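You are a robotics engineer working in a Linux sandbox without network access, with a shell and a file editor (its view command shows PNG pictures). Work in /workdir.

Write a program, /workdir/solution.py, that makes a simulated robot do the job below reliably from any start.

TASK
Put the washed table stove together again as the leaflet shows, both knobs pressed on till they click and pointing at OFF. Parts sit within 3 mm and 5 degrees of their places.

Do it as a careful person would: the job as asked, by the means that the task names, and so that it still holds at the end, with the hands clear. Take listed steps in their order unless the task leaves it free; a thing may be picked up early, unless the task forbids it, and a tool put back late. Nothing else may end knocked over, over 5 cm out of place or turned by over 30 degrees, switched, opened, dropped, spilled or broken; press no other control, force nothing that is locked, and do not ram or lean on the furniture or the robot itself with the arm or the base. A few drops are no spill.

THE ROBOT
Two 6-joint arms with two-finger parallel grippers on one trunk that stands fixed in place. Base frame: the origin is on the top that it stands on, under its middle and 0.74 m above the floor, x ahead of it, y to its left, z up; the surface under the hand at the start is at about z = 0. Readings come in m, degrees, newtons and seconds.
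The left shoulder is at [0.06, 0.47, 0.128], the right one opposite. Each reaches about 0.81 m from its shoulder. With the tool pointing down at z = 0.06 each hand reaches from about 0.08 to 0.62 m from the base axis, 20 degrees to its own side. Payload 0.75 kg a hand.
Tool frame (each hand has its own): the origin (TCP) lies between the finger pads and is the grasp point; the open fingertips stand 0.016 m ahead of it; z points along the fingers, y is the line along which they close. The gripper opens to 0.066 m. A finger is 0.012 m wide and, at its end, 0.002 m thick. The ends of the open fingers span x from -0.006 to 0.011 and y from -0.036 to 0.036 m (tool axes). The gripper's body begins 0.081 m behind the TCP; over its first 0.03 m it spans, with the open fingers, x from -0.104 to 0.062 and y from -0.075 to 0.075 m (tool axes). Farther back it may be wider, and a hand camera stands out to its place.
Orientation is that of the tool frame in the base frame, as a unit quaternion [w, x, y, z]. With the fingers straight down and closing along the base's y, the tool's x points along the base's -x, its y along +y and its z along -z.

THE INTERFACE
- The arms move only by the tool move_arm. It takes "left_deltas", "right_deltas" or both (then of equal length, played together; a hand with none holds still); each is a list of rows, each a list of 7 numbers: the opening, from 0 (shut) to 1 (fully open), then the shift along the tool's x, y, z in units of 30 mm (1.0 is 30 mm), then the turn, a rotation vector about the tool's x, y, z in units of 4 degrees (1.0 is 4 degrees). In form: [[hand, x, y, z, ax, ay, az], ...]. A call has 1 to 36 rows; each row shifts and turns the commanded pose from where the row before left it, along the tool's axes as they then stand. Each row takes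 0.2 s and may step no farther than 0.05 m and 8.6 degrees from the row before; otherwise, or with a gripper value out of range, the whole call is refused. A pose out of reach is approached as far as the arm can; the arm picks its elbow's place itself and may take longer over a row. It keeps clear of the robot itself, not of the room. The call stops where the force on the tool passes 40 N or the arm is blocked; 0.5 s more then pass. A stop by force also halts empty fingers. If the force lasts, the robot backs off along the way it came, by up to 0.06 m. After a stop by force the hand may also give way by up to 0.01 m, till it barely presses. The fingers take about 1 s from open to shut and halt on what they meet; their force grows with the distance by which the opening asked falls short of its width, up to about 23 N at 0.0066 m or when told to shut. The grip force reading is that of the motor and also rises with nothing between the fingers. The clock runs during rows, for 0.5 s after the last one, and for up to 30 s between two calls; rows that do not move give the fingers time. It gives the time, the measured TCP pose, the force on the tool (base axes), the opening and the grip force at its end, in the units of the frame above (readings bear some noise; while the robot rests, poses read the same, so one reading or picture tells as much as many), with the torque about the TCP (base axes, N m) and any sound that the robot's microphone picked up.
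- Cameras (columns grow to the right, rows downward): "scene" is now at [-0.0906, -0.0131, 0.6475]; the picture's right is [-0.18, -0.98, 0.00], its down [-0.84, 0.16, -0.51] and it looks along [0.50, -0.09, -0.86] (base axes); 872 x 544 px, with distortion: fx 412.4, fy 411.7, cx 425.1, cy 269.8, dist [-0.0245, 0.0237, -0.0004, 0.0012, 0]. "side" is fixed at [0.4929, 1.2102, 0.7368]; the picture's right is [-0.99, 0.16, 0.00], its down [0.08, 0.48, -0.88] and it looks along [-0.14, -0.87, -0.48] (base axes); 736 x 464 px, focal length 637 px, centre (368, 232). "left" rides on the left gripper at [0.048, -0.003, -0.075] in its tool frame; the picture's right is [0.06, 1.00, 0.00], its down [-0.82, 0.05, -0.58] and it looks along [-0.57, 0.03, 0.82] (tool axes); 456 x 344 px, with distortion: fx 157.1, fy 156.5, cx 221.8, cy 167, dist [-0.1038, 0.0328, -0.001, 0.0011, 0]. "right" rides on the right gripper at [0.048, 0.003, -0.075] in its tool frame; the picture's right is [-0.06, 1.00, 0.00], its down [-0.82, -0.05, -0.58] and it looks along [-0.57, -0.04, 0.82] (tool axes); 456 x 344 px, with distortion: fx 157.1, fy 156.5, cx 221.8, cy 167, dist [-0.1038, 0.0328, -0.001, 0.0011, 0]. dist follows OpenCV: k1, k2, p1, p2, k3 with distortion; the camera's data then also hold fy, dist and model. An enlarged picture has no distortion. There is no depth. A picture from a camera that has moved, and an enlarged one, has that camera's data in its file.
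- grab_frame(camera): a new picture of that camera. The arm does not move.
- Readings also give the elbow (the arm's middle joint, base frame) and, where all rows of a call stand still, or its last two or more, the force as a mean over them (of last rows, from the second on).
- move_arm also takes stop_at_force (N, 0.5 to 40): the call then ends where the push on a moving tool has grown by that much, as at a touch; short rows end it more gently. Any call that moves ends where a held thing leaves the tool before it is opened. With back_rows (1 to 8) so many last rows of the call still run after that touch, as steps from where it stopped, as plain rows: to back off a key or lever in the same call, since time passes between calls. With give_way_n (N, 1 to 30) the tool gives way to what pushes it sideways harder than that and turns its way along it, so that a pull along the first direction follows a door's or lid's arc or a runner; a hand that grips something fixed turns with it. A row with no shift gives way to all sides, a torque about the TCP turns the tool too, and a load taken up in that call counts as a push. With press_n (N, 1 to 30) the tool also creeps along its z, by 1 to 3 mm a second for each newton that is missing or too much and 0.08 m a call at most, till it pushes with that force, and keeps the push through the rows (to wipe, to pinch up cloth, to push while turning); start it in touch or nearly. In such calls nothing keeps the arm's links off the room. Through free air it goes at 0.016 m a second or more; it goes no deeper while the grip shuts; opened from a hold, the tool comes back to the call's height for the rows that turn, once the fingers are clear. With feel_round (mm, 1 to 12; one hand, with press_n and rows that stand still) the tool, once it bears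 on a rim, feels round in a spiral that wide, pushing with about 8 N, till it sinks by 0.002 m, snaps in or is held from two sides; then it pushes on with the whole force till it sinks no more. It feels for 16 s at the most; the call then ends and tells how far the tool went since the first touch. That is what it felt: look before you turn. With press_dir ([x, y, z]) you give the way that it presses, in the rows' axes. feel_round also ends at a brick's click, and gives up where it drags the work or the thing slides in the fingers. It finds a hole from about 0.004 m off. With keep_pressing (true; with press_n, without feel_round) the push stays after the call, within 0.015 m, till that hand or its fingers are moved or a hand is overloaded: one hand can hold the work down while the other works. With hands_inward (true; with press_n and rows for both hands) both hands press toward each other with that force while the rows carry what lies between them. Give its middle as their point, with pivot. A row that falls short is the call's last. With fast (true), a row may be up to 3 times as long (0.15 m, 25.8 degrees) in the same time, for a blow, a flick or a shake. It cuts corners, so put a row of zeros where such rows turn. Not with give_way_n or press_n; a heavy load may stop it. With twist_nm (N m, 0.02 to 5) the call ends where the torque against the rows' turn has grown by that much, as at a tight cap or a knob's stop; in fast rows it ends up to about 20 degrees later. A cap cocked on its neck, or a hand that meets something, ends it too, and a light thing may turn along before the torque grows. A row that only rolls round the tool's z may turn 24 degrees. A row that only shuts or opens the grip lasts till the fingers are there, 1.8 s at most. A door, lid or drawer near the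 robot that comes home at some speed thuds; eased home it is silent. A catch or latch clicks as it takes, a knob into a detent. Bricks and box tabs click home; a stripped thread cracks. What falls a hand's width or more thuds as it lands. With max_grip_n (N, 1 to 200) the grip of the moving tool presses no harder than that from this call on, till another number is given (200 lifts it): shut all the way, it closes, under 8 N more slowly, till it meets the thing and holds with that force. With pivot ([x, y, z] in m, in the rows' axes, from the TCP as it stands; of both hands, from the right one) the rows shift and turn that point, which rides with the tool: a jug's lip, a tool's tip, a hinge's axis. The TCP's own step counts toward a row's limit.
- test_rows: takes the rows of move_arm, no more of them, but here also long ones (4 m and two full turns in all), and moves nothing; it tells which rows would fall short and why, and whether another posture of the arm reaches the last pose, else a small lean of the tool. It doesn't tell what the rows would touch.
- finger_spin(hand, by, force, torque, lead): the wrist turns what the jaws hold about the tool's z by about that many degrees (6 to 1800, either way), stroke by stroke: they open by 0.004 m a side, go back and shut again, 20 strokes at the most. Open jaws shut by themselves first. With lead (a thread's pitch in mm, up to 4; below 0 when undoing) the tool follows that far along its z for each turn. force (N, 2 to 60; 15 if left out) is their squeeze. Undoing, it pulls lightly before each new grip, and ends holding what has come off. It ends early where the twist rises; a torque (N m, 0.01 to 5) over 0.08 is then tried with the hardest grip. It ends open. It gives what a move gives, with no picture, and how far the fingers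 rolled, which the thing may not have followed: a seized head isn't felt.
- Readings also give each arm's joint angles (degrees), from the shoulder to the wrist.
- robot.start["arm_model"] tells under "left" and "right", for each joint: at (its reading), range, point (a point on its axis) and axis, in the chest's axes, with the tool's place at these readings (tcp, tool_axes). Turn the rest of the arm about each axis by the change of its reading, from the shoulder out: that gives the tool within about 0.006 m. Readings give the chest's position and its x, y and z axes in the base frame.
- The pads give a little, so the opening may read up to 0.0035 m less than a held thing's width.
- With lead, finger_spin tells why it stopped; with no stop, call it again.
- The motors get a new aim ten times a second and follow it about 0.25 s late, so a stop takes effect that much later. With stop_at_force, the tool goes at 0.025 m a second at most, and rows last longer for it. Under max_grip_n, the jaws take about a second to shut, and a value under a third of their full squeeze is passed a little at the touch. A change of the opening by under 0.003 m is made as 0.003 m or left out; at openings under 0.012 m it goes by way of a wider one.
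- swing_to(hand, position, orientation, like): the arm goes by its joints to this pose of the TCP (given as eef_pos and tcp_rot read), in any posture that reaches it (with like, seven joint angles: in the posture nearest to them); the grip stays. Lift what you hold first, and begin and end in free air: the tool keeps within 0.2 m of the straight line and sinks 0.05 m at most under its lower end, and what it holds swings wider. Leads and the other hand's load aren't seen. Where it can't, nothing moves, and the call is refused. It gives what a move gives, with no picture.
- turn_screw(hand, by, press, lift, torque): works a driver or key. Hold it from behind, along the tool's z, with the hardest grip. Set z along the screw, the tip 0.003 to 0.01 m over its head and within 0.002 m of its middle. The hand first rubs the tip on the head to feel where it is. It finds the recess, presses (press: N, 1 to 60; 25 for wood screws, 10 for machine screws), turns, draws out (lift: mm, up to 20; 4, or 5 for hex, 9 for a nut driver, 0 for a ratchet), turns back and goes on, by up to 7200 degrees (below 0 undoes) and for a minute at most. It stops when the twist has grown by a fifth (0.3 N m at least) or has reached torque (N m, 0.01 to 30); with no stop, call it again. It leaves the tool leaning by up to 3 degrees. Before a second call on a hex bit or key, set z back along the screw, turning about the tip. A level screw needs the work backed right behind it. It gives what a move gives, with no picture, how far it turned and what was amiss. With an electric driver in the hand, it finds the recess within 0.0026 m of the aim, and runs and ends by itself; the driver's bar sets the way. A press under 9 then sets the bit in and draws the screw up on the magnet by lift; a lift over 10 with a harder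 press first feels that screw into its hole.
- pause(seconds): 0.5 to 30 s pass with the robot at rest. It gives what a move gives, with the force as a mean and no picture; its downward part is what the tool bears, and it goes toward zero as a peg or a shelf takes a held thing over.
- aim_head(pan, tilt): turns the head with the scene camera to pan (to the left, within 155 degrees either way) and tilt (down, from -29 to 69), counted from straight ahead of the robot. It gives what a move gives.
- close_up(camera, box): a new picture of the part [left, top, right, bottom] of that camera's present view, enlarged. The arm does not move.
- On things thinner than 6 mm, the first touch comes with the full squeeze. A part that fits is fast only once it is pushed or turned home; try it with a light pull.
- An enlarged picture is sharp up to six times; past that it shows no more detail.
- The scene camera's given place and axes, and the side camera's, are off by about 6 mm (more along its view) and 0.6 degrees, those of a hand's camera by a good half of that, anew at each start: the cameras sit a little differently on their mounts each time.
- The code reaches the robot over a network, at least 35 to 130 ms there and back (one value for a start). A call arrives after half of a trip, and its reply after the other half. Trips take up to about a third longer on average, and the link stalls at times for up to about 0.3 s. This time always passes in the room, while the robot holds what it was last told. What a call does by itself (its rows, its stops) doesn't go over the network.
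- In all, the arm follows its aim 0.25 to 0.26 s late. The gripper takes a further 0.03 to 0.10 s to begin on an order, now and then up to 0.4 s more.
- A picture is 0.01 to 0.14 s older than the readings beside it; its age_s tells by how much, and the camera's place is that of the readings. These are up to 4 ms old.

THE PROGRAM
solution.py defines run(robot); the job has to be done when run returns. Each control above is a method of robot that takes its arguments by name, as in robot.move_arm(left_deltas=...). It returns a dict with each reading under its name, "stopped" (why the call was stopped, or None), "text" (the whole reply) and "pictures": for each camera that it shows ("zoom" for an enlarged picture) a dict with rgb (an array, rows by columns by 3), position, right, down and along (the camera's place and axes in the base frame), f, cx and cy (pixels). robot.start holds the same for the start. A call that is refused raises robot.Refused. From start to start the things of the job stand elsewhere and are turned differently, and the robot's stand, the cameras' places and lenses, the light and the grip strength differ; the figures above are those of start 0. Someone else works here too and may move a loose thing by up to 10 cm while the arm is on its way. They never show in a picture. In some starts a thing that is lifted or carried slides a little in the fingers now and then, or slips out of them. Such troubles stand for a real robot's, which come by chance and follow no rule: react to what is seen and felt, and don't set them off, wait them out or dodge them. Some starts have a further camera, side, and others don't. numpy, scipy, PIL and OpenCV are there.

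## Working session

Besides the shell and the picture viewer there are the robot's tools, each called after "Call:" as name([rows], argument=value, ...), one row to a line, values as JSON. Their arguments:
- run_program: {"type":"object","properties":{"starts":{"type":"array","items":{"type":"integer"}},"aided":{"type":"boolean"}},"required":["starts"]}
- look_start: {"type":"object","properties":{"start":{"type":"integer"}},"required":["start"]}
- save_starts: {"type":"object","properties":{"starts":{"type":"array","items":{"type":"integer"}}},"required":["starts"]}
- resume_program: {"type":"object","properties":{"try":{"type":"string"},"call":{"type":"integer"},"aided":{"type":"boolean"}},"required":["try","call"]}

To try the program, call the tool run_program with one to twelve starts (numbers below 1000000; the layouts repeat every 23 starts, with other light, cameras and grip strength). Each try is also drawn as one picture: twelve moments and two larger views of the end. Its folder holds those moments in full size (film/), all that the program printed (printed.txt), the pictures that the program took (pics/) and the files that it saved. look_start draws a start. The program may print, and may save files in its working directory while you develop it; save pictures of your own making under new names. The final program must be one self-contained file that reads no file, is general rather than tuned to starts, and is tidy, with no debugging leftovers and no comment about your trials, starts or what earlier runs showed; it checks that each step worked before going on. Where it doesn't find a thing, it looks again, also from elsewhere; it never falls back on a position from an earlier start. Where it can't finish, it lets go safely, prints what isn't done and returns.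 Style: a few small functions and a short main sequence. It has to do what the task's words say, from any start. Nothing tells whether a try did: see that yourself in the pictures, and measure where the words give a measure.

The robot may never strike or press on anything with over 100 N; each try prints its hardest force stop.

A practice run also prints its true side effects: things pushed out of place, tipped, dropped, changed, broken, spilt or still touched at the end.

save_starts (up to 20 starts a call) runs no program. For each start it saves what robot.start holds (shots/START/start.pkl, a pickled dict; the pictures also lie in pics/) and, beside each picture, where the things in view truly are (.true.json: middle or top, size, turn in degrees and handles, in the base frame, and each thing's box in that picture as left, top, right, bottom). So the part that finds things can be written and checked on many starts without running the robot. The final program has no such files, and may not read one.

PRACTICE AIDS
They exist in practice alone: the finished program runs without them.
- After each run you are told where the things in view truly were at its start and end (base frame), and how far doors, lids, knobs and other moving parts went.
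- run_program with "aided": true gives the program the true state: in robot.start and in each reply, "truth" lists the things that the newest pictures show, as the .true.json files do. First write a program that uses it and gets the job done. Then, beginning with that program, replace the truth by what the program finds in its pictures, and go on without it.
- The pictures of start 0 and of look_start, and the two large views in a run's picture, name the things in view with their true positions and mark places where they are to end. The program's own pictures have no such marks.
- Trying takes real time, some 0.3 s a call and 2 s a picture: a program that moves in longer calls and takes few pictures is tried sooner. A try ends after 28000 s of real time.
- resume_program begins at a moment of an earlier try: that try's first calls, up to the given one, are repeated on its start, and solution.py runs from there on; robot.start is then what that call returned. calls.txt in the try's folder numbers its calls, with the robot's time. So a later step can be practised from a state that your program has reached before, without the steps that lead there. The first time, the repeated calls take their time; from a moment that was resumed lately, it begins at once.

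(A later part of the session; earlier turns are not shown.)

```bash
cd /workdir && cat src/10_geometry.py src/20_shapes.py src/25_things.py
```

```text
"""Put the washed table stove together in the order of its leaflet.

The head camera finds the stove and the parts by their outlines. Each hand learns its true pose
from the stove's sockets, then measures every part before the grasp, in the fingers and on its seat.
Lengths are in metres, angles in degrees; poses are 4 x 4 matrices.
"""
import contextlib
import functools
import itertools
from dataclasses import dataclass, replace

import cv2
import numpy as np
from numpy.linalg import inv, norm
from scipy.ndimage import binary_opening, label
from scipy.optimize import least_squares
from scipy.spatial import ConvexHull, KDTree
from scipy.spatial.transform import Rotation

MM = 0.001
UP = np.array([0.0, 0.0, 1.0])


class Trouble(Exception):
    """A step did not work out; it may be tried again."""


# ---------------------------------------------------------------- poses

def shift(x=0.0, y=0.0, z=0.0):
    pose = np.eye(4)
    pose[:3, 3] = x, y, z
    return pose


def turn(axis, angle):
    i, j = {"x": (1, 2), "y": (2, 0), "z": (0, 1)}[axis]
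    c, s = np.cos(np.radians(angle)), np.sin(np.radians(angle))
    pose = np.eye(4)
    pose[i, i], pose[i, j], pose[j, i], pose[j, j] = c, -s, s, c
    return pose


def twist(vector):
    """The pose(s) of six numbers: a shift in millimetres and a rotation vector in degrees."""
    vector = np.asarray(vector, float)
    pose = np.zeros(vector.shape[:-1] + (4, 4))
    pose[..., :3, :3] = Rotation.from_rotvec(vector[..., 3:], degrees=True).as_matrix()
    pose[..., :3, 3], pose[..., 3, 3] = vector[..., :3] * MM, 1
    return pose


def untwist(pose):
    angles = Rotation.from_matrix(pose[..., :3, :3]).as_rotvec(degrees=True)
    return np.concatenate([pose[..., :3, 3] / MM, angles], -1)


def carry(pose, points):
    return points @ np.swapaxes(pose[..., :3, :3], -1, -2) + pose[..., None, :3, 3]


def unit(vectors):
    return vectors / (norm(vectors, axis=-1, keepdims=True) + 1e-12)


def heading(pose):
    return np.degrees(np.arctan2(pose[1, 0], pose[0, 0]))


def tilt(pose):
    return np.degrees(np.arccos(np.clip(pose[2, 2], -1, 1)))


def level(pose, z):
    return shift(pose[0, 3], pose[1, 3], z) @ turn("z", heading(pose))


def down(x, y, z, yaw, lean=0):
    """The tool pointing down at a place, its fingers leaning toward the direction yaw."""
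    return shift(x, y, z) @ turn("z", yaw) @ turn("y", 180 - lean)


def raised(pose, height):
    return shift(z=height * MM) @ pose


def backed(tool, distance):
    return tool @ shift(z=-distance * MM)


def gap(a, b):
    """How far apart two poses are on the table's plan, in millimetres."""
    return norm((a - b)[:2, 3]) / MM


def surround(pose, radius, height):
    """Points round an upright cylinder that stands at the pose."""
    angles = np.linspace(0, 2 * np.pi, 12, endpoint=False)
    return carry(pose, np.array([(radius * np.cos(a), radius * np.sin(a), z) for a in angles for z in (0, height)]))


def grid(*axes):
    return np.stack(np.meshgrid(*axes, indexing="ij"), -1).reshape(-1, len(axes))


# ---------------------------------------------------------------- shapes

DARK, ANY, BRIGHT = 1, 0, -1


def edge_rows(points, along, face_a, face_b, radius, tone):
    """Samples of an edge between two faces that is rounded by radius, one row each."""
    vectors = np.broadcast_arrays(points, along, face_a, face_b)
    return np.column_stack([*vectors, np.tile([radius, tone], (len(points), 1))])


def straight_edges(centre, half, radius, tone, axes):
    rows, eye = [], np.eye(3)
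    for k, a, b in itertools.product(axes, (-1, 1), (-1, 1)):
        count = int(np.ceil(2 * half[k] / min(3 * MM, half.max() / 5)))
        steps = (np.arange(count) + 0.5) / max(count, 1) * 2 - 1
        face_a, face_b = a * eye[k - 1], b * eye[k - 2]
        points = centre + (face_a + face_b) * (half - radius) + np.outer(steps, eye[k] * half)
        rows.append(edge_rows(points, eye[k], face_a, face_b, radius, tone))
    return np.vstack(rows)


def block(centre, size, tone=ANY, radius=0.0):
    """A box with rounded edges (in millimetres): its edges and its distance function."""
    centre, half, radius = np.multiply(centre, MM), np.multiply(size, MM / 2), radius * MM

    def distance(points):
        out = np.abs(points - centre) - half + radius
        return norm(np.maximum(out, 0), axis=-1) + np.minimum(out.max(-1), 0) - radius

    return straight_edges(centre, half, radius, tone, [k for k in range(3) if size[k] > 2]), distance


def hull(corners, tone=ANY):
    """The convex body with these corners (in millimetres)."""
    solid, rows = ConvexHull(np.multiply(corners, MM)), []
    normals, limits = solid.equations[:, :3], solid.equations[:, 3]
    for (face, corner), other in np.ndenumerate(solid.neighbors):
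        if face < other and normals[face] @ normals[other] < 0.999:
            a, b = solid.points[np.delete(solid.simplices[face], corner)]
            points = np.linspace(a, b, int(norm(b - a) / (2 * MM)) + 3)[1:-1]
            rows.append(edge_rows(points, unit(b - a), normals[face], normals[other], 0, tone))
    return np.vstack(rows), lambda points: (points @ normals.T + limits).max(-1)


def lathe(section, at=(0, 0, 0), tone=ANY, radius=0.0):
    """A turned body with a convex section of (r, z) corners, anticlockwise, in millimetres."""
    section, at, radius = np.multiply(section, MM), np.multiply(at, MM), radius * MM
    sides = np.roll(section, -1, 0) - section
    normals = unit(sides[:, ::-1] * [1, -1])
    rows = []
    for corner, side, a, b in zip(section, sides, np.roll(normals, 1, 0), normals):
        if corner[0] > 0:
            core = corner - radius * (a + b) / (1 + a @ b)
            angles = np.linspace(0, 2 * np.pi, int(20 + corner[0] / MM * 1.2), endpoint=False)
            out = np.column_stack([np.cos(angles), np.sin(angles), 0 * angles])
            rows.append(edge_rows(at + out * core[0] + UP * core[1], np.cross(UP, out),
                                  out * a[0] + UP * a[1], out * b[0] + UP * b[1], radius, tone))
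        if b[0] > 0.999 and side[1] > 5 * MM:
            half = np.array([corner[0], corner[0], side[1] / 2 - radius])
            rows.append(straight_edges(at + UP * (corner[1] + side[1] / 2), half, corner[0], tone, [2]))
    walls = (section[:, 0] > 0) | (sides[:, 0] != 0)
    normals = np.vstack([normals[walls], [1, 0]])
    limits = (normals @ section.T).max(1)

    def distance(points):
        local = points - at
        flat = np.stack([np.hypot(local[..., 0], local[..., 1]), local[..., 2]], -1)
        return (flat @ normals.T - limits).max(-1) + 0.3 * radius

    return np.vstack(rows), distance


def tube(inner, outer, low, high, at=(0, 0, 0), tone=ANY, radius=0.0):
    return lathe([(inner, low), (outer, low), (outer, high), (inner, high)], at, tone, radius)


class Shape:
    """A rigid thing made of pieces; its origin is the middle of its foot."""

    def __init__(self, *pieces):
        self.edges = np.vstack([edges for edges, _ in pieces])
        self.solids = [distance for _, distance in pieces]
        self.reach = (norm(self.edges[:, :2], axis=1) + self.edges[:, 12]).max()
        self.low = (self.edges[:, :3] - self.edges[:, 12:13]).min(0)
        self.high = (self.edges[:, :3] + self.edges[:, 12:13]).max(0)

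    def distance(self, points, far):
        """How far the points are from it; far stands for any greater distance."""
        near = ((points > self.low - far) & (points < self.high + far)).all(-1)
        distances = np.full(near.shape, far)
        if near.any():
            distances[near] = np.min([solid(points[near]) for solid in self.solids], axis=0)
        return np.minimum(distances, far)

    def placed(self, pose):
        """The shape as a piece of a larger one that is only looked at, standing in it at that pose."""
        edges = self.edges.copy()
        edges[:, :12] = (edges[:, :12].reshape(-1, 4, 3) @ pose[:3, :3].T).reshape(-1, 12)
        edges[:, :3] += pose[:3, 3]
        return edges, lambda points: self.distance(carry(inv(pose), points), 3 * MM)

    def hides(self, points, eye, margin=-0.25 * MM):
        """Which of the points it hides from the eye."""
        steps = np.r_[0.7, 1.5:12:1.5, 12:min(norm(eye - points, axis=1).max(initial=0) / MM, 300):2.5] * MM
        rays = points[:, None] + steps[:, None] * unit(eye - points)[:, None]
        return (self.distance(rays, 2 * MM)[:, 3 * (margin > 0):] < margin).any(1)

    def outline(self, eye):
        """The edges seen from the eye: points, directions along and out of them, and tones."""
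        core, along, a, b, radius, tone = np.split(self.edges, [3, 6, 9, 12, 13], axis=1)
        sight = eye - core
        front_a, front_b = (a * sight).sum(1) > 0, (b * sight).sum(1) > 0
        out = unit(np.cross(along, sight))
        out *= np.where((out * (a + b)).sum(1, keepdims=True) > 0, 1, -1)
        crease = front_a & front_b & (radius[:, 0] == 0) & (tone[:, 0] == ANY)
        seen = np.flatnonzero((front_a != front_b) | crease)
        points = core + out * radius
        seen = seen[~self.hides(points[seen], eye)]
        return points[seen], along[seen], out[seen], tone[seen, 0]


TOP = 60
BURNERS = [(-93, 43, TOP), (93, 43, TOP)]
SPINDLES = [(-93, -85, TOP), (93, -85, TOP)]
LEGS = list(itertools.product((-66, 66), repeat=2))
FINGER = [[(16, -1.85, 8.15, 0.2, 2.3), (-34, -19.5, 18.5, 5.2, 22.4)],
          [(-2.2, 1.95, 2.05, 2, 2.1), (-45, -13.2, 10.8, 6.3, 6.4)],
          [(-30, -17, 17, 5, 21), (-45, -23, 24, 6.5, 30), (-81, -34, 24, 10, 42)]]


@functools.cache
def fingers(width):
    """The two fingers in the tool's axes, from sections (z, x from, x to, y from, y to) of tip, hollow and root."""
    return Shape(*[hull([(x, side * (width / MM / 2 + y), z) for z, *spans in sections
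                         for x in spans[:2] for y in spans[2:]], DARK)
                   for side in (-1, 1) for sections in FINGER])


def stove_shape():
    pieces = []
    for (x, y, z), stub, spindle in zip(BURNERS, (21, 15), SPINDLES):
        pieces += [tube(5, 8.8, 0, 4.5, (x + dx, y + dy, z), DARK) for dx, dy in LEGS]
        pieces += [tube(0, 24.8, 0, 4.8, (x, y, z), DARK, 1.5), tube(0, stub, 4.8, 18.1, (x, y, z), DARK, 2.5),
                   tube(0, stub - 4, 18.1, 18.2, (x, y, z), DARK),
                   tube(0, 10, 0, 9, spindle, DARK, 2), tube(0, 3, 9, 20.3, spindle, ANY, 1.5)]
    return Shape(*pieces)


def stand_shape():
    pieces = [tube(0, 3.8, 0, 16, (x, y, 0), DARK, 1) for x, y in LEGS]
    for axis, side in itertools.product((1, -1), repeat=2):
        for out, z, size in ((66, 19.6, (6.8, 139, 7.6)), (66, 32, (6.8, 6.8, 18)), (46, 44.3, (47, 6.8, 6.8))):
            pieces.append(block((*(side * out, 0)[::axis], z), (*size[:2][::axis], size[2]), DARK, 1))
    return Shape(*pieces)


def crown_shape(r, skirt):
    return Shape(tube(0, skirt, 0.5, 10), tube(0, r, 8, 16.9), tube(0, r - 9.2, 18.7, 21.5),
                 lathe([(0, 16.7), (r - 6.1, 17), (0, 17.1)], tone=DARK))


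def upturned_crown_shape(r, skirt):
    return Shape(tube(0, r - 9.2, 0, 4.6), tube(0, r, 4.6, 13.5), tube(skirt - 4.2, skirt, 13.5, 21.3))


def cap_shape(r, tone=DARK):
    return Shape(lathe([(0, 0), (r, 0), (r, 7.6), (r / 2, 9.4), (0, 10)], tone=tone, radius=1),
                 lathe([(0, 5), (r - 0.1, 7), (0, 7.1)], tone=tone))


def upturned_cap_shape(r):
    return Shape(lathe([(0, 0), (r / 2, 0.6), (r, 2.4), (r, 10), (0, 10)], tone=DARK, radius=1),
                 tube(0, r - 8.3, 9.9, 10.1, tone=DARK))


STOVE = stove_shape()
BODY = Shape(block((0, 5, 33.5), (380, 260, 52), BRIGHT, 8))
LEAFLET = Shape(hull([(x, y, z) for x in (-210, 210) for y, z in ((-96, 0), (96, 0), (55, 265))]))
DISH = Shape(tube(25.2, 48.8, 0, 3), lathe([(48.8, 3), (48.8, 0.01), (49.5, 0), (56, 14), (52.5, 14)]))
BEZEL = Shape(lathe([(10.5, 0), (23, 0), (22.5, 8.5), (10.5, 8.3)]))
KNOB = Shape(tube(0, 18.1, 0, 11, tone=DARK, radius=0.3), tube(0, 18.04, 11, 11.1),
             block((0, 0, 17.35), (11.3, 34.6, 20.7), DARK, 3), block((0, 8.05, 27.8), (3.24, 13.3, 0.3), BRIGHT))
POINTER = grid([0], np.arange(4, 13), [27.9]) * MM


# ---------------------------------------------------------------- parts and their grasps

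@dataclass(eq=False)
class Grasp:
    """The tool's pose in a part's axes, the part's width there, and how much the planner dislikes it."""
    tool: np.ndarray
    width: float
    opening: float
    cost: float


def pinches(tips, width, spare, yaws=(0,), leans=(0, 15, 28, 38, 48, -15, -28, -38), at=(0, 0), roll=0):
    """Grasps with the fingertips at that height (in millimetres), leaning about the closing line."""
    grasps = []
    for yaw, lean in itertools.product(yaws, leans):
        z = tips + 10 * np.cos(np.radians(lean)) + 5 * abs(np.sin(np.radians(lean)))
        tool = (shift(*np.multiply((*at, z), MM)) @ turn("z", yaw) @ turn("x", roll)
                @ turn("y", 180 - lean) @ shift(x=-3.2 * MM, z=-6 * MM))
        grasps.append(Grasp(tool, width * MM, min((width + spare) * MM, OPEN), abs(lean / 24) ** 3))
    return grasps


@dataclass(eq=False)
class Kind:
    """A sort of part. It looks alike after so many turns; it slides by lead onto its seats, down to height.

    A landmark, once seated, helps to tell where the stove is.
    """
    name: str
    shape: Shape
    turns: int
    grasps: list
    spots: list
    height: float
    lead: float
    landmark: bool = False

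    def seats(self):
        return [shift(x * MM, y * MM, (z + self.height) * MM) for x, y, z in self.spots]


OPEN, ROUND = 0.066, 24
RIM = [grasp for side in (1, -1) for grasp in pinches(4, 3, 11, leans=(0,), at=(0, 54.2 * side), roll=-22 * side)]
PRONG = pinches(36, 7, 20, (0, 180), (0, 15, 28), (30, 0))
BLADE = pinches(14, 11, 20, (90, 270)) + pinches(14, 34.5, 20, (0, 180))
KINDS = [
    Kind("drip dish", DISH, ROUND, RIM, BURNERS, 0, 18),
    Kind("large burner crown", crown_shape(29, 26), ROUND, pinches(3, 56, 20), BURNERS[:1], 10, 9),
    Kind("small burner crown", crown_shape(22, 20), ROUND, pinches(3, 42, 20), BURNERS[1:], 10, 9),
    Kind("large flame cap", cap_shape(30), ROUND, pinches(-1.2, 60, 20), BURNERS[:1], 27, 6),
    Kind("small flame cap", cap_shape(23), ROUND, pinches(-1.2, 46, 20), BURNERS[1:], 27, 6),
    Kind("pan stand", stand_shape(), 4, PRONG, BURNERS, 0, 5, True),
    Kind("knob bezel", BEZEL, ROUND, pinches(-1.2, 46, 20), SPINDLES, 0, 10, True),
    Kind("stove knob", KNOB, 1, BLADE, SPINDLES, 9, 13, True),
]
UNDERSIDES = upturned_crown_shape(29, 26), upturned_crown_shape(22, 20), upturned_cap_shape(30), upturned_cap_shape(23)
UPTURNED = {kind: replace(kind, shape=shape) for kind, shape in zip(KINDS[1:5], UNDERSIDES)}
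# From close by, a cap's gloss may be lighter than what lies behind it.
GLOSSY = {kind: replace(kind, shape=cap_shape(r, ANY)) for kind, r in zip(KINDS[3:5], (30, 23))}


@dataclass(eq=False)
class Part:
    kind: Kind
    pose: np.ndarray
    seat: int = None

    @property
    def upturned(self):
        return self.kind in UPTURNED.values()
```

```bash
cd /workdir && cat src/30_view.py src/40_arm.py
```

```text
# ---------------------------------------------------------------- pictures

def camera_pose(picture):
    pose = shift(*picture["position"])
    axes = np.column_stack([picture["right"], picture["down"], picture["along"]])
    pose[:3, :3] = Rotation.from_matrix(axes).as_matrix()
    return pose


def zoom_box(lens, points):
    """The part of a camera's whole picture that holds the points (given in its own axes)."""
    height, width = lens["rgb"].shape[:2]
    flat = np.clip(points[:, :2] / np.maximum(points[:, 2:], 0.02), -1.6, 1.6)
    r2 = (flat ** 2).sum(1, keepdims=True)
    k1, k2 = lens.get("dist", (0, 0))[:2]
    pixels = flat * (1 + k1 * r2 + k2 * r2 ** 2) * lens["f"] + [lens["cx"], lens["cy"]]
    size = np.array([width, height]) * np.clip((np.ptp(pixels, axis=0) / [width, height]).max(), 0.18, 0.9)
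    corner = np.clip((pixels.min(0) + pixels.max(0) - size) / 2, 0, [width, height] - size)
    return [int(v) for v in (*corner, *(corner + size))]


class View:
    """An enlarged (so undistorted) picture, its camera's pose, and the things that block it."""

    def __init__(self, picture, pose, screens=()):
        self.pose, self.screens = pose, list(screens)
        self.focal, self.centre = picture["f"], np.array([picture["cx"], picture["cy"]])
        self.size = np.array(picture["rgb"].shape[1::-1])
        self.colour = cv2.GaussianBlur(picture["rgb"].astype(np.float32), (0, 0), 0.8)
        self.maps = {}

    def pixels(self, pose, points):
        local = carry(inv(self.pose) @ pose, points)
        return local[..., :2] / np.maximum(local[..., 2:], 0.01) * self.focal + self.centre

    def shows(self, pixels, margin=3):
        return ((pixels > margin) & (pixels < self.size - 1 - margin)).all(-1)

    def scale(self, pose):
        """Pixels to a millimetre at that place."""
        return self.focal * MM / norm(pose[:3, 3] - self.pose[:3, 3])

    @staticmethod
    def sample(image, pixels):
        return cv2.remap(image, pixels.astype(np.float32), None, cv2.INTER_LINEAR, borderMode=cv2.BORDER_REPLICATE)

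    def normals(self, pose, points, along, out):
        """Pixels of edge points, and the unit vectors across the edges that point outward."""
        pixels = self.pixels(pose, points)
        across = unit(self.pixels(pose, points + along * 0.1 * MM) - pixels)[..., ::-1] * [1, -1]
        outward = self.pixels(pose, points + out * 0.1 * MM) - pixels
        return pixels, across * np.sign((across * outward).sum(-1, keepdims=True))

    def eye(self, pose):
        """The camera's place in the pose's axes."""
        return (inv(pose) @ self.pose)[:3, 3]

    def outline(self, shape, pose):
        """The shape's edges that lie open to this view."""
        edges = shape.outline(self.eye(pose))
        seen = self.shows(self.pixels(pose, edges[0]))
        for screen, place in self.screens:
            points = carry(inv(place) @ pose, edges[0][seen])
            seen[seen] = ~screen.hides(points, self.eye(place), 1.2 * MM)
        return [column[seen] for column in edges]

    def edge_map(self, blur):
        """Edge directions with and without their sign, evened out in strength and spread by blur."""
        blur = 2 ** (round(2 * np.log2(max(blur, 1))) / 2)
        if blur not in self.maps:
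            shade = cv2.GaussianBlur(np.log(self.colour + 30), (0, 0), 0.5 + blur / 5)
            gx, gy = (cv2.Sobel(shade, -1, *order) * (1 + blur / 5) / 8 for order in ((1, 0), (0, 1)))
            power = (gx * gx + gy * gy).mean(2) + 0.03 ** 2
            layers = [gx.mean(2) / np.sqrt(power), gy.mean(2) / np.sqrt(power),
                      (gx * gx - gy * gy).mean(2) / power, (2 * gx * gy).mean(2) / power]
            self.maps[blur] = np.uint8(cv2.GaussianBlur(np.dstack(layers), (0, 0), blur) * 127 + 128.5)
        return self.maps[blur]

    def scores(self, edges, pose, guesses, blur, most=150):
        """How well the edges of a thing near pose match the picture at each guessed pose."""
        points, along, out, tone = (column[::len(edges[0]) // most + 1] for column in edges)
        nx, ny = self.normals(pose, points, along, out)[1].T
        plain = (tone == ANY) & (np.mean(tone == ANY) > 0.45)
        weights = np.column_stack([nx * tone, ny * tone, (nx * nx - ny * ny) * plain, 2 * nx * ny * plain])
        found = self.sample(self.edge_map(blur), self.pixels(guesses, points)) - np.float32(128)
        return np.einsum("hnk,nk->h", found, weights) / len(points)

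    def nearest_edges(self, pixels, across, tone, window):
        """For each expected edge: how far across the picture shows it, and whether it does."""
        steps = np.arange(-window - 1.5, window + 1.6, 0.5)
        strip = self.sample(self.colour, pixels[:, None] + steps[:, None] * across[:, None])
        change = (strip[:, 4:] - strip[:, :-4]) / (strip.mean(1, keepdims=True) + 30)
        strength = np.where(tone[:, None] == ANY, norm(change, axis=2) / 3 ** 0.5, change.mean(2) * tone[:, None])
        steps, before, at, after = steps[3:-3], strength[:, :-2], strength[:, 1:-1], strength[:, 2:]
        peaks = (at >= before) & (at > after) & (at > 0.04)
        peak = (peaks * np.sqrt(np.abs(at)) * np.exp(-0.5 * (steps / window) ** 2)).argmax(1)
        before, at, after, found = (v[np.arange(len(peak)), peak] for v in (before, at, after, peaks))
        return steps[peak] + 0.25 * (before - after) / np.minimum(before - 2 * at + after, -1e-6), found


@dataclass
class Match:
    pose: np.ndarray
    share: float
    count: int


def best(matches):
    return max(matches, key=lambda match: match.share)


def hunt(view, shape, pose, spread, blur):
    """A coarse search round pose; spread is its doubt in the shape's own axes (see twist)."""
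    edges = view.outline(shape, pose)
    if len(edges[0]) < 12:
        return pose
    random, kept, spread = np.random.default_rng(0), np.zeros((1, 6)), np.array(spread, float)
    doubt = max(*spread[:3], *np.radians(spread[3:]) * shape.reach / MM) * view.scale(pose)
    for stage, count in enumerate((1500, 500, 400, 300, 300)):
        trials = np.vstack([kept, kept[np.arange(count) % len(kept)]
                            + random.normal(size=(count, 6)) * spread * 0.55 ** stage])
        scores = view.scores(edges, pose, pose @ twist(trials), min(doubt / 3, blur) * 0.7 ** stage)
        kept = trials[np.argsort(-scores)[:8]]
    return pose @ twist(kept[0])


def refine(view, shape, pose, spread, prior=None):
    """Lay the shape's outline onto the picture's edges, staying within spread of the prior pose."""
    prior, spread = pose if prior is None else prior, np.maximum(spread, 1e-3)
    vector, share, count = untwist(inv(prior) @ pose), 0.0, 0
    for step, window in enumerate((5, 4, 3, 2, 2, 2)):
        if step % 3 == 0:
            points, along, out, tone = view.outline(shape, pose)
        if len(points) < 12:
            break
        pixels, across = view.normals(pose, points, along, out)
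        gaps, found = view.nearest_edges(pixels, across, tone, window)
        slopes = ((view.pixels(prior @ twist(vector + np.eye(6) * 0.01), points) - pixels) * across).sum(2).T / 0.01
        change = np.zeros(6)
        for _ in range(4):
            weights = found / (1 + ((gaps - slopes @ change) / (window / 4)) ** 2)
            change = np.linalg.solve(slopes.T * weights @ slopes + np.diag(spread ** -2),
                                     slopes.T @ (weights * gaps) - vector / spread ** 2)
        vector = vector + change
        pose = prior @ twist(vector)
        count = int((found & (np.abs(gaps - slopes @ change) < 1)).sum())
        share = count / len(points)
    return Match(pose, share, count)


def fit(view, shape, pose, spread, blur=6):
    return refine(view, shape, hunt(view, shape, pose, spread, blur), spread, pose)


# ---------------------------------------------------------------- arms

UPPER_ARM, FOREARM, HAND, STRETCH = (0.06, 0.0, 0.3), 0.3, 0.1997, 0.588
CRUISE, HOVER = 0.13, 55
NECK, EYE = np.array([-0.16, 0.0, 0.717]), (0.0, -0.025, 0.096)
JOINT_LOW = np.array([-170, -95, 27, -100, 12, -170])
JOINT_HIGH = np.array([170, 66, 165, 100, 120, 170])


def reachable(q):
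    return np.all((q > JOINT_LOW - 8) & (q < JOINT_HIGH + 6))


def effort(path):
    """The length of a path of joint angles; the wrist's joints count for less."""
    return norm(np.diff(path, axis=0) * [1, 1, 1, 0.5, 0.5, 0.2], axis=1).sum()


def balls(*axes, radius):
    centres = grid(*map(np.atleast_1d, axes))
    return np.column_stack([centres, np.full(len(centres), radius)]) * MM


UPPER_BALLS = balls(-60, 0, np.linspace(-240, 0, 9), radius=28)
FOREARM_BALLS = balls(0, 0, np.linspace(-300, 0, 10), radius=38)
HAND_BALLS = np.vstack([balls([-22, 0, 22], np.linspace(-63, 63, 6), [-93, -113], radius=16),
                        balls([-92, -68, -45, 48], [-14, 14], [-93, -113], radius=16), balls(50, 0, -84, radius=15),
                        balls(-90, 0, -122, radius=38), balls(0, 0, [-140, -170, -200], radius=42)])


class Arm:
    """One arm: its kinematics as calibrated against the stove, its moves and its camera."""

    def __init__(self, robot, side):
        self.robot, self.side = robot, side
        self.shoulder = np.array([0.06, 0.47 if side == "left" else -0.47, 0.128])
        self.lens = robot.start["pictures"][side]
        self.offsets, self.origin = np.zeros(6), np.eye(4)
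        self.bias, self.way, self.opening = np.zeros(6), np.zeros(6), OPEN
        self.load = self.hold = None
        self.read(robot.start)
        self.command = self.joints
        self.mount = inv(self.forward(self.joints)) @ camera_pose(self.lens)

    def links(self, q):
        """The frames of the elbow, the wrist and the tool."""
        elbow = shift(*self.shoulder) @ turn("z", q[0]) @ turn("y", q[1]) @ shift(*UPPER_ARM)
        wrist = elbow @ turn("y", q[2]) @ shift(z=FOREARM) @ turn("z", q[3])
        return elbow, wrist, wrist @ turn("y", q[4]) @ turn("z", q[5]) @ shift(z=HAND)

    def forward(self, q):
        return self.links(q)[2]

    def inverse(self, tool):
        wrist = tool[:3, 3] - HAND * tool[:3, 2] - self.shoulder
        upper, span = norm(UPPER_ARM), norm(wrist)
        bend = np.arccos(np.clip((span ** 2 - upper ** 2 - FOREARM ** 2) / (2 * upper * FOREARM), -1, 1))
        lift = np.arctan2(FOREARM * np.sin(bend), upper + FOREARM * np.cos(bend))
        crank = np.arctan2(UPPER_ARM[0], UPPER_ARM[2])
        q = np.degrees([np.arctan2(wrist[1], wrist[0]),
                        np.arctan2(norm(wrist[:2]), wrist[2]) - lift - crank, bend + crank])
        m = (turn("z", q[0]) @ turn("y", q[1] + q[2])).T[:3, :3] @ tool[:3, :3]
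        return np.r_[q, np.degrees([np.arctan2(m[1, 2], m[0, 2]), np.arccos(np.clip(m[2, 2], -1, 1)),
                                    np.arctan2(m[2, 1], -m[2, 0])])]

    def tool_at(self, q):
        return self.origin @ self.forward(q + self.offsets)

    def joints_for(self, tool):
        return self.inverse(inv(self.origin) @ tool) - self.offsets

    @property
    def tool(self):
        return self.tool_at(self.joints)

    def entry(self, tool, least=HOVER):
        """The pose from which the tool comes in along its axis, above the low things and within reach."""
        pose = backed(tool, max((CRUISE - tool[2, 3]) / max(-tool[2, 2], 0.5) / MM, least))
        wrist = pose[:3, 3] - HAND * pose[:3, 2] - carry(self.origin, self.shoulder)[0]
        return shift(*unit(wrist) * min(STRETCH - norm(wrist), 0)) @ pose

    def read(self, reply):
        tool = shift(*reply[self.side + "_eef_pos"])
        tool[:3, :3] = Rotation.from_quat(np.roll(reply[self.side + "_tcp_rot"], -1)).as_matrix()
        self.joints, self.width, self.reply = self.inverse(tool), reply[self.side + "_grip_width"], reply

    def rows(self, commands):
        poses = [self.forward(q) for q in (self.command, *commands)]
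        steps = [untwist(inv(a) @ b) / [30, 30, 30, 4, 4, 4] for a, b in zip(poses, poses[1:])]
        return [[self.opening / OPEN, *map(float, step)] for step in steps]

    def send(self, commands):
        for first in range(0, len(commands), 36):
            batch = commands[first:first + 36]
            self.read(self.robot.move_arm(**{self.side + "_deltas": self.rows(batch)}))
            self.command = batch[-1]
            behind = norm(self.forward(self.command)[:3, 3] - self.forward(self.joints)[:3, 3])
            if self.reply["stopped"] or behind > 0.06:
                self.command, self.way = self.joints, np.zeros(6)
                raise Trouble(f"the {self.side} arm was held up ({self.reply['stopped']})")

    def aim(self, q):
        """The command that brings the joints to q: it leads by their sag and, the way they go, their friction."""
        reach = norm(self.forward(q)[:2, 3] - self.shoulder[:2])
        sag = np.array([0, -2.1 * reach, -0.55, 0, 0.05, 0.05])
        return q + sag + self.bias + self.way * [0.11, 1.6 * reach, 0.38, 0.07, 0.18, 0.05]

    def follow(self, path, free=True):
        """Go along a path of joint angles; after a move through free air, learn what the aim lacked."""
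        commands, last = [], self.joints
        for q in path:
            before, self.way = self.way, np.where(np.abs(q - last) > 0.06, np.sign(q - last), self.way)
            if not commands and np.any(before != self.way):
                commands.append(self.aim(last))
            commands.append(self.aim(q))
            last = q
        self.send(commands + [commands[-1]] * 2)
        if free:
            self.bias = np.clip(self.bias + 0.5 * (last - self.joints), -2, 2)

    def sweep(self, start, end):
        """Joint angles evenly spaced from start to end."""
        poses = np.array([self.forward(q) for q in np.linspace(start, end, 5)])
        moves = untwist(inv(poses[:-1]) @ poses[1:])
        count = 4 * max(norm(moves[:, :3], axis=1).max() / 32, norm(moves[:, 3:], axis=1).max() / 6.5)
        return list(np.linspace(start, end, int(count) + 2)[1:])

    def stops(self, near, far):
        """The posture near, and raised postures by way of which the arm may go from there to far."""
        poses = [down(self.shoulder[0] + r, self.shoulder[1], z, 0, lean)
                 for r, lean in ((0.26, 0), (0.36, 0), (0.46, 0), (0.56, 20)) for z in (0.17, 0.24)]
        return [near] + [self.inverse(pose) + (near + share * (far - near)) * [1, 0, 0, 0, 0, 1]
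                         for pose in poses for share in (0, 0.4)]

    def line(self, start, goal, step=10):
        """Joint angles that take the tool straight from the start pose to the goal, step millimetres apart."""
        move = untwist(inv(start) @ goal)
        count = int(max(norm(move[:3]) / step, norm(move[3:]) / 4)) + 1
        return [self.joints_for(start @ twist(move * k / count)) for k in range(1, count + 1)]

    def glide(self, goal, step=10, free=True):
        path = self.line(self.tool, goal, step)
        if not all(map(reachable, path)):
            raise Trouble(f"the {self.side} arm cannot go there")
        self.follow(path, free)

    def retreat(self, goal, step=20):
        """Go toward the goal as far as the joints allow."""
        self.follow(list(itertools.takewhile(reachable, self.line(self.tool, goal, step))) or [self.joints])

    def anchor(self):
        """Make the robot's command a known one again, in free air."""
        self.bias, self.way = np.zeros(6), np.zeros(6)
        self.command = self.aim(self.joints)
        tool = self.forward(self.command)
        quaternion = np.roll(Rotation.from_matrix(tool[:3, :3]).as_quat(), 1)
        self.read(self.robot.swing_to(hand=self.side, position=tool[:3, 3].tolist(), orientation=quaternion.tolist(),
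                                      like=list(self.reply[self.side + "_joint angles"])))

    def grip(self, opening):
        self.opening = float(np.clip(opening, 0, OPEN))
        self.send([self.command] * 3)

    def look(self, points, screens=()):
        """An enlarged picture of the points from the hand's camera."""
        box = zoom_box(self.lens, carry(inv(self.tool @ self.mount), points))
        picture = self.robot.close_up(camera=self.side, box=box)["pictures"]["zoom"]
        return View(picture, self.tool @ self.mount, [(fingers(self.width), self.tool), *screens])

    def find_fingers(self):
        """How the camera sits on the hand, going by its picture of the open fingers."""
        view = self.look(carry(self.tool, grid([-0.02, 0.02], [-0.045, 0.045], [-0.02, 0.025])))
        shape, view.screens = fingers(self.width), []
        match = best([fit(view, shape, self.tool @ shift(*offset * MM), (4, 3, 4, 0.4, 0.4, 0.4))
                      for offset in grid([0], (-4, 0, 4), (-6, 0, 6))])
        return Match(inv(match.pose) @ view.pose, match.share, match.count)

    def calibrate(self, sightings):
        """Fit the joints' offsets and the place of the arm's base to pairs of joint angles and true camera poses."""
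        doubt = np.r_[1.5, 0.5, 0.7, 2.5, 1.5, 1.5, 4, 4, 1, 0.1, 0.1, 0.4]

        def misses(x):
            self.offsets, self.origin = x[:6], twist(x[6:])
            errors = untwist(np.array([self.mount @ inv(camera) @ self.tool_at(q) for q, camera in sightings]))
            return np.r_[(errors / [0.4, 0.4, 0.4, 0.15, 0.15, 0.15]).ravel(), x / doubt]

        misses(least_squares(misses, np.zeros(12), x_scale=doubt, loss="soft_l1", f_scale=2).x)


class Head:
    """The head's camera; its pose is corrected by what the stove has taught about its mount."""

    def __init__(self, robot):
        self.robot, self.lens, self.mount = robot, robot.start["pictures"]["scene"], np.eye(4)

    def look(self, points, screens=(), aside=(0, 0)):
        """An enlarged picture of the points, with the head turned past them by aside (pan, tilt)."""
        x, y, z = points.mean(0) - NECK
        pan, dip = np.degrees([np.arctan2(y, x), np.arctan2(-z, np.hypot(x, y))]) + aside
        dip = min(dip, 68.5)
        self.robot.aim_head(pan=float(pan), tilt=float(dip))
        camera = shift(*NECK) @ turn("z", pan) @ turn("y", 90 + dip) @ turn("z", -90) @ shift(*EYE)
        box = zoom_box(self.lens, carry(inv(camera), points))
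        picture = self.robot.close_up(camera="scene", box=box)["pictures"]["zoom"]
        return View(picture, camera_pose(picture) @ self.mount, screens)
```

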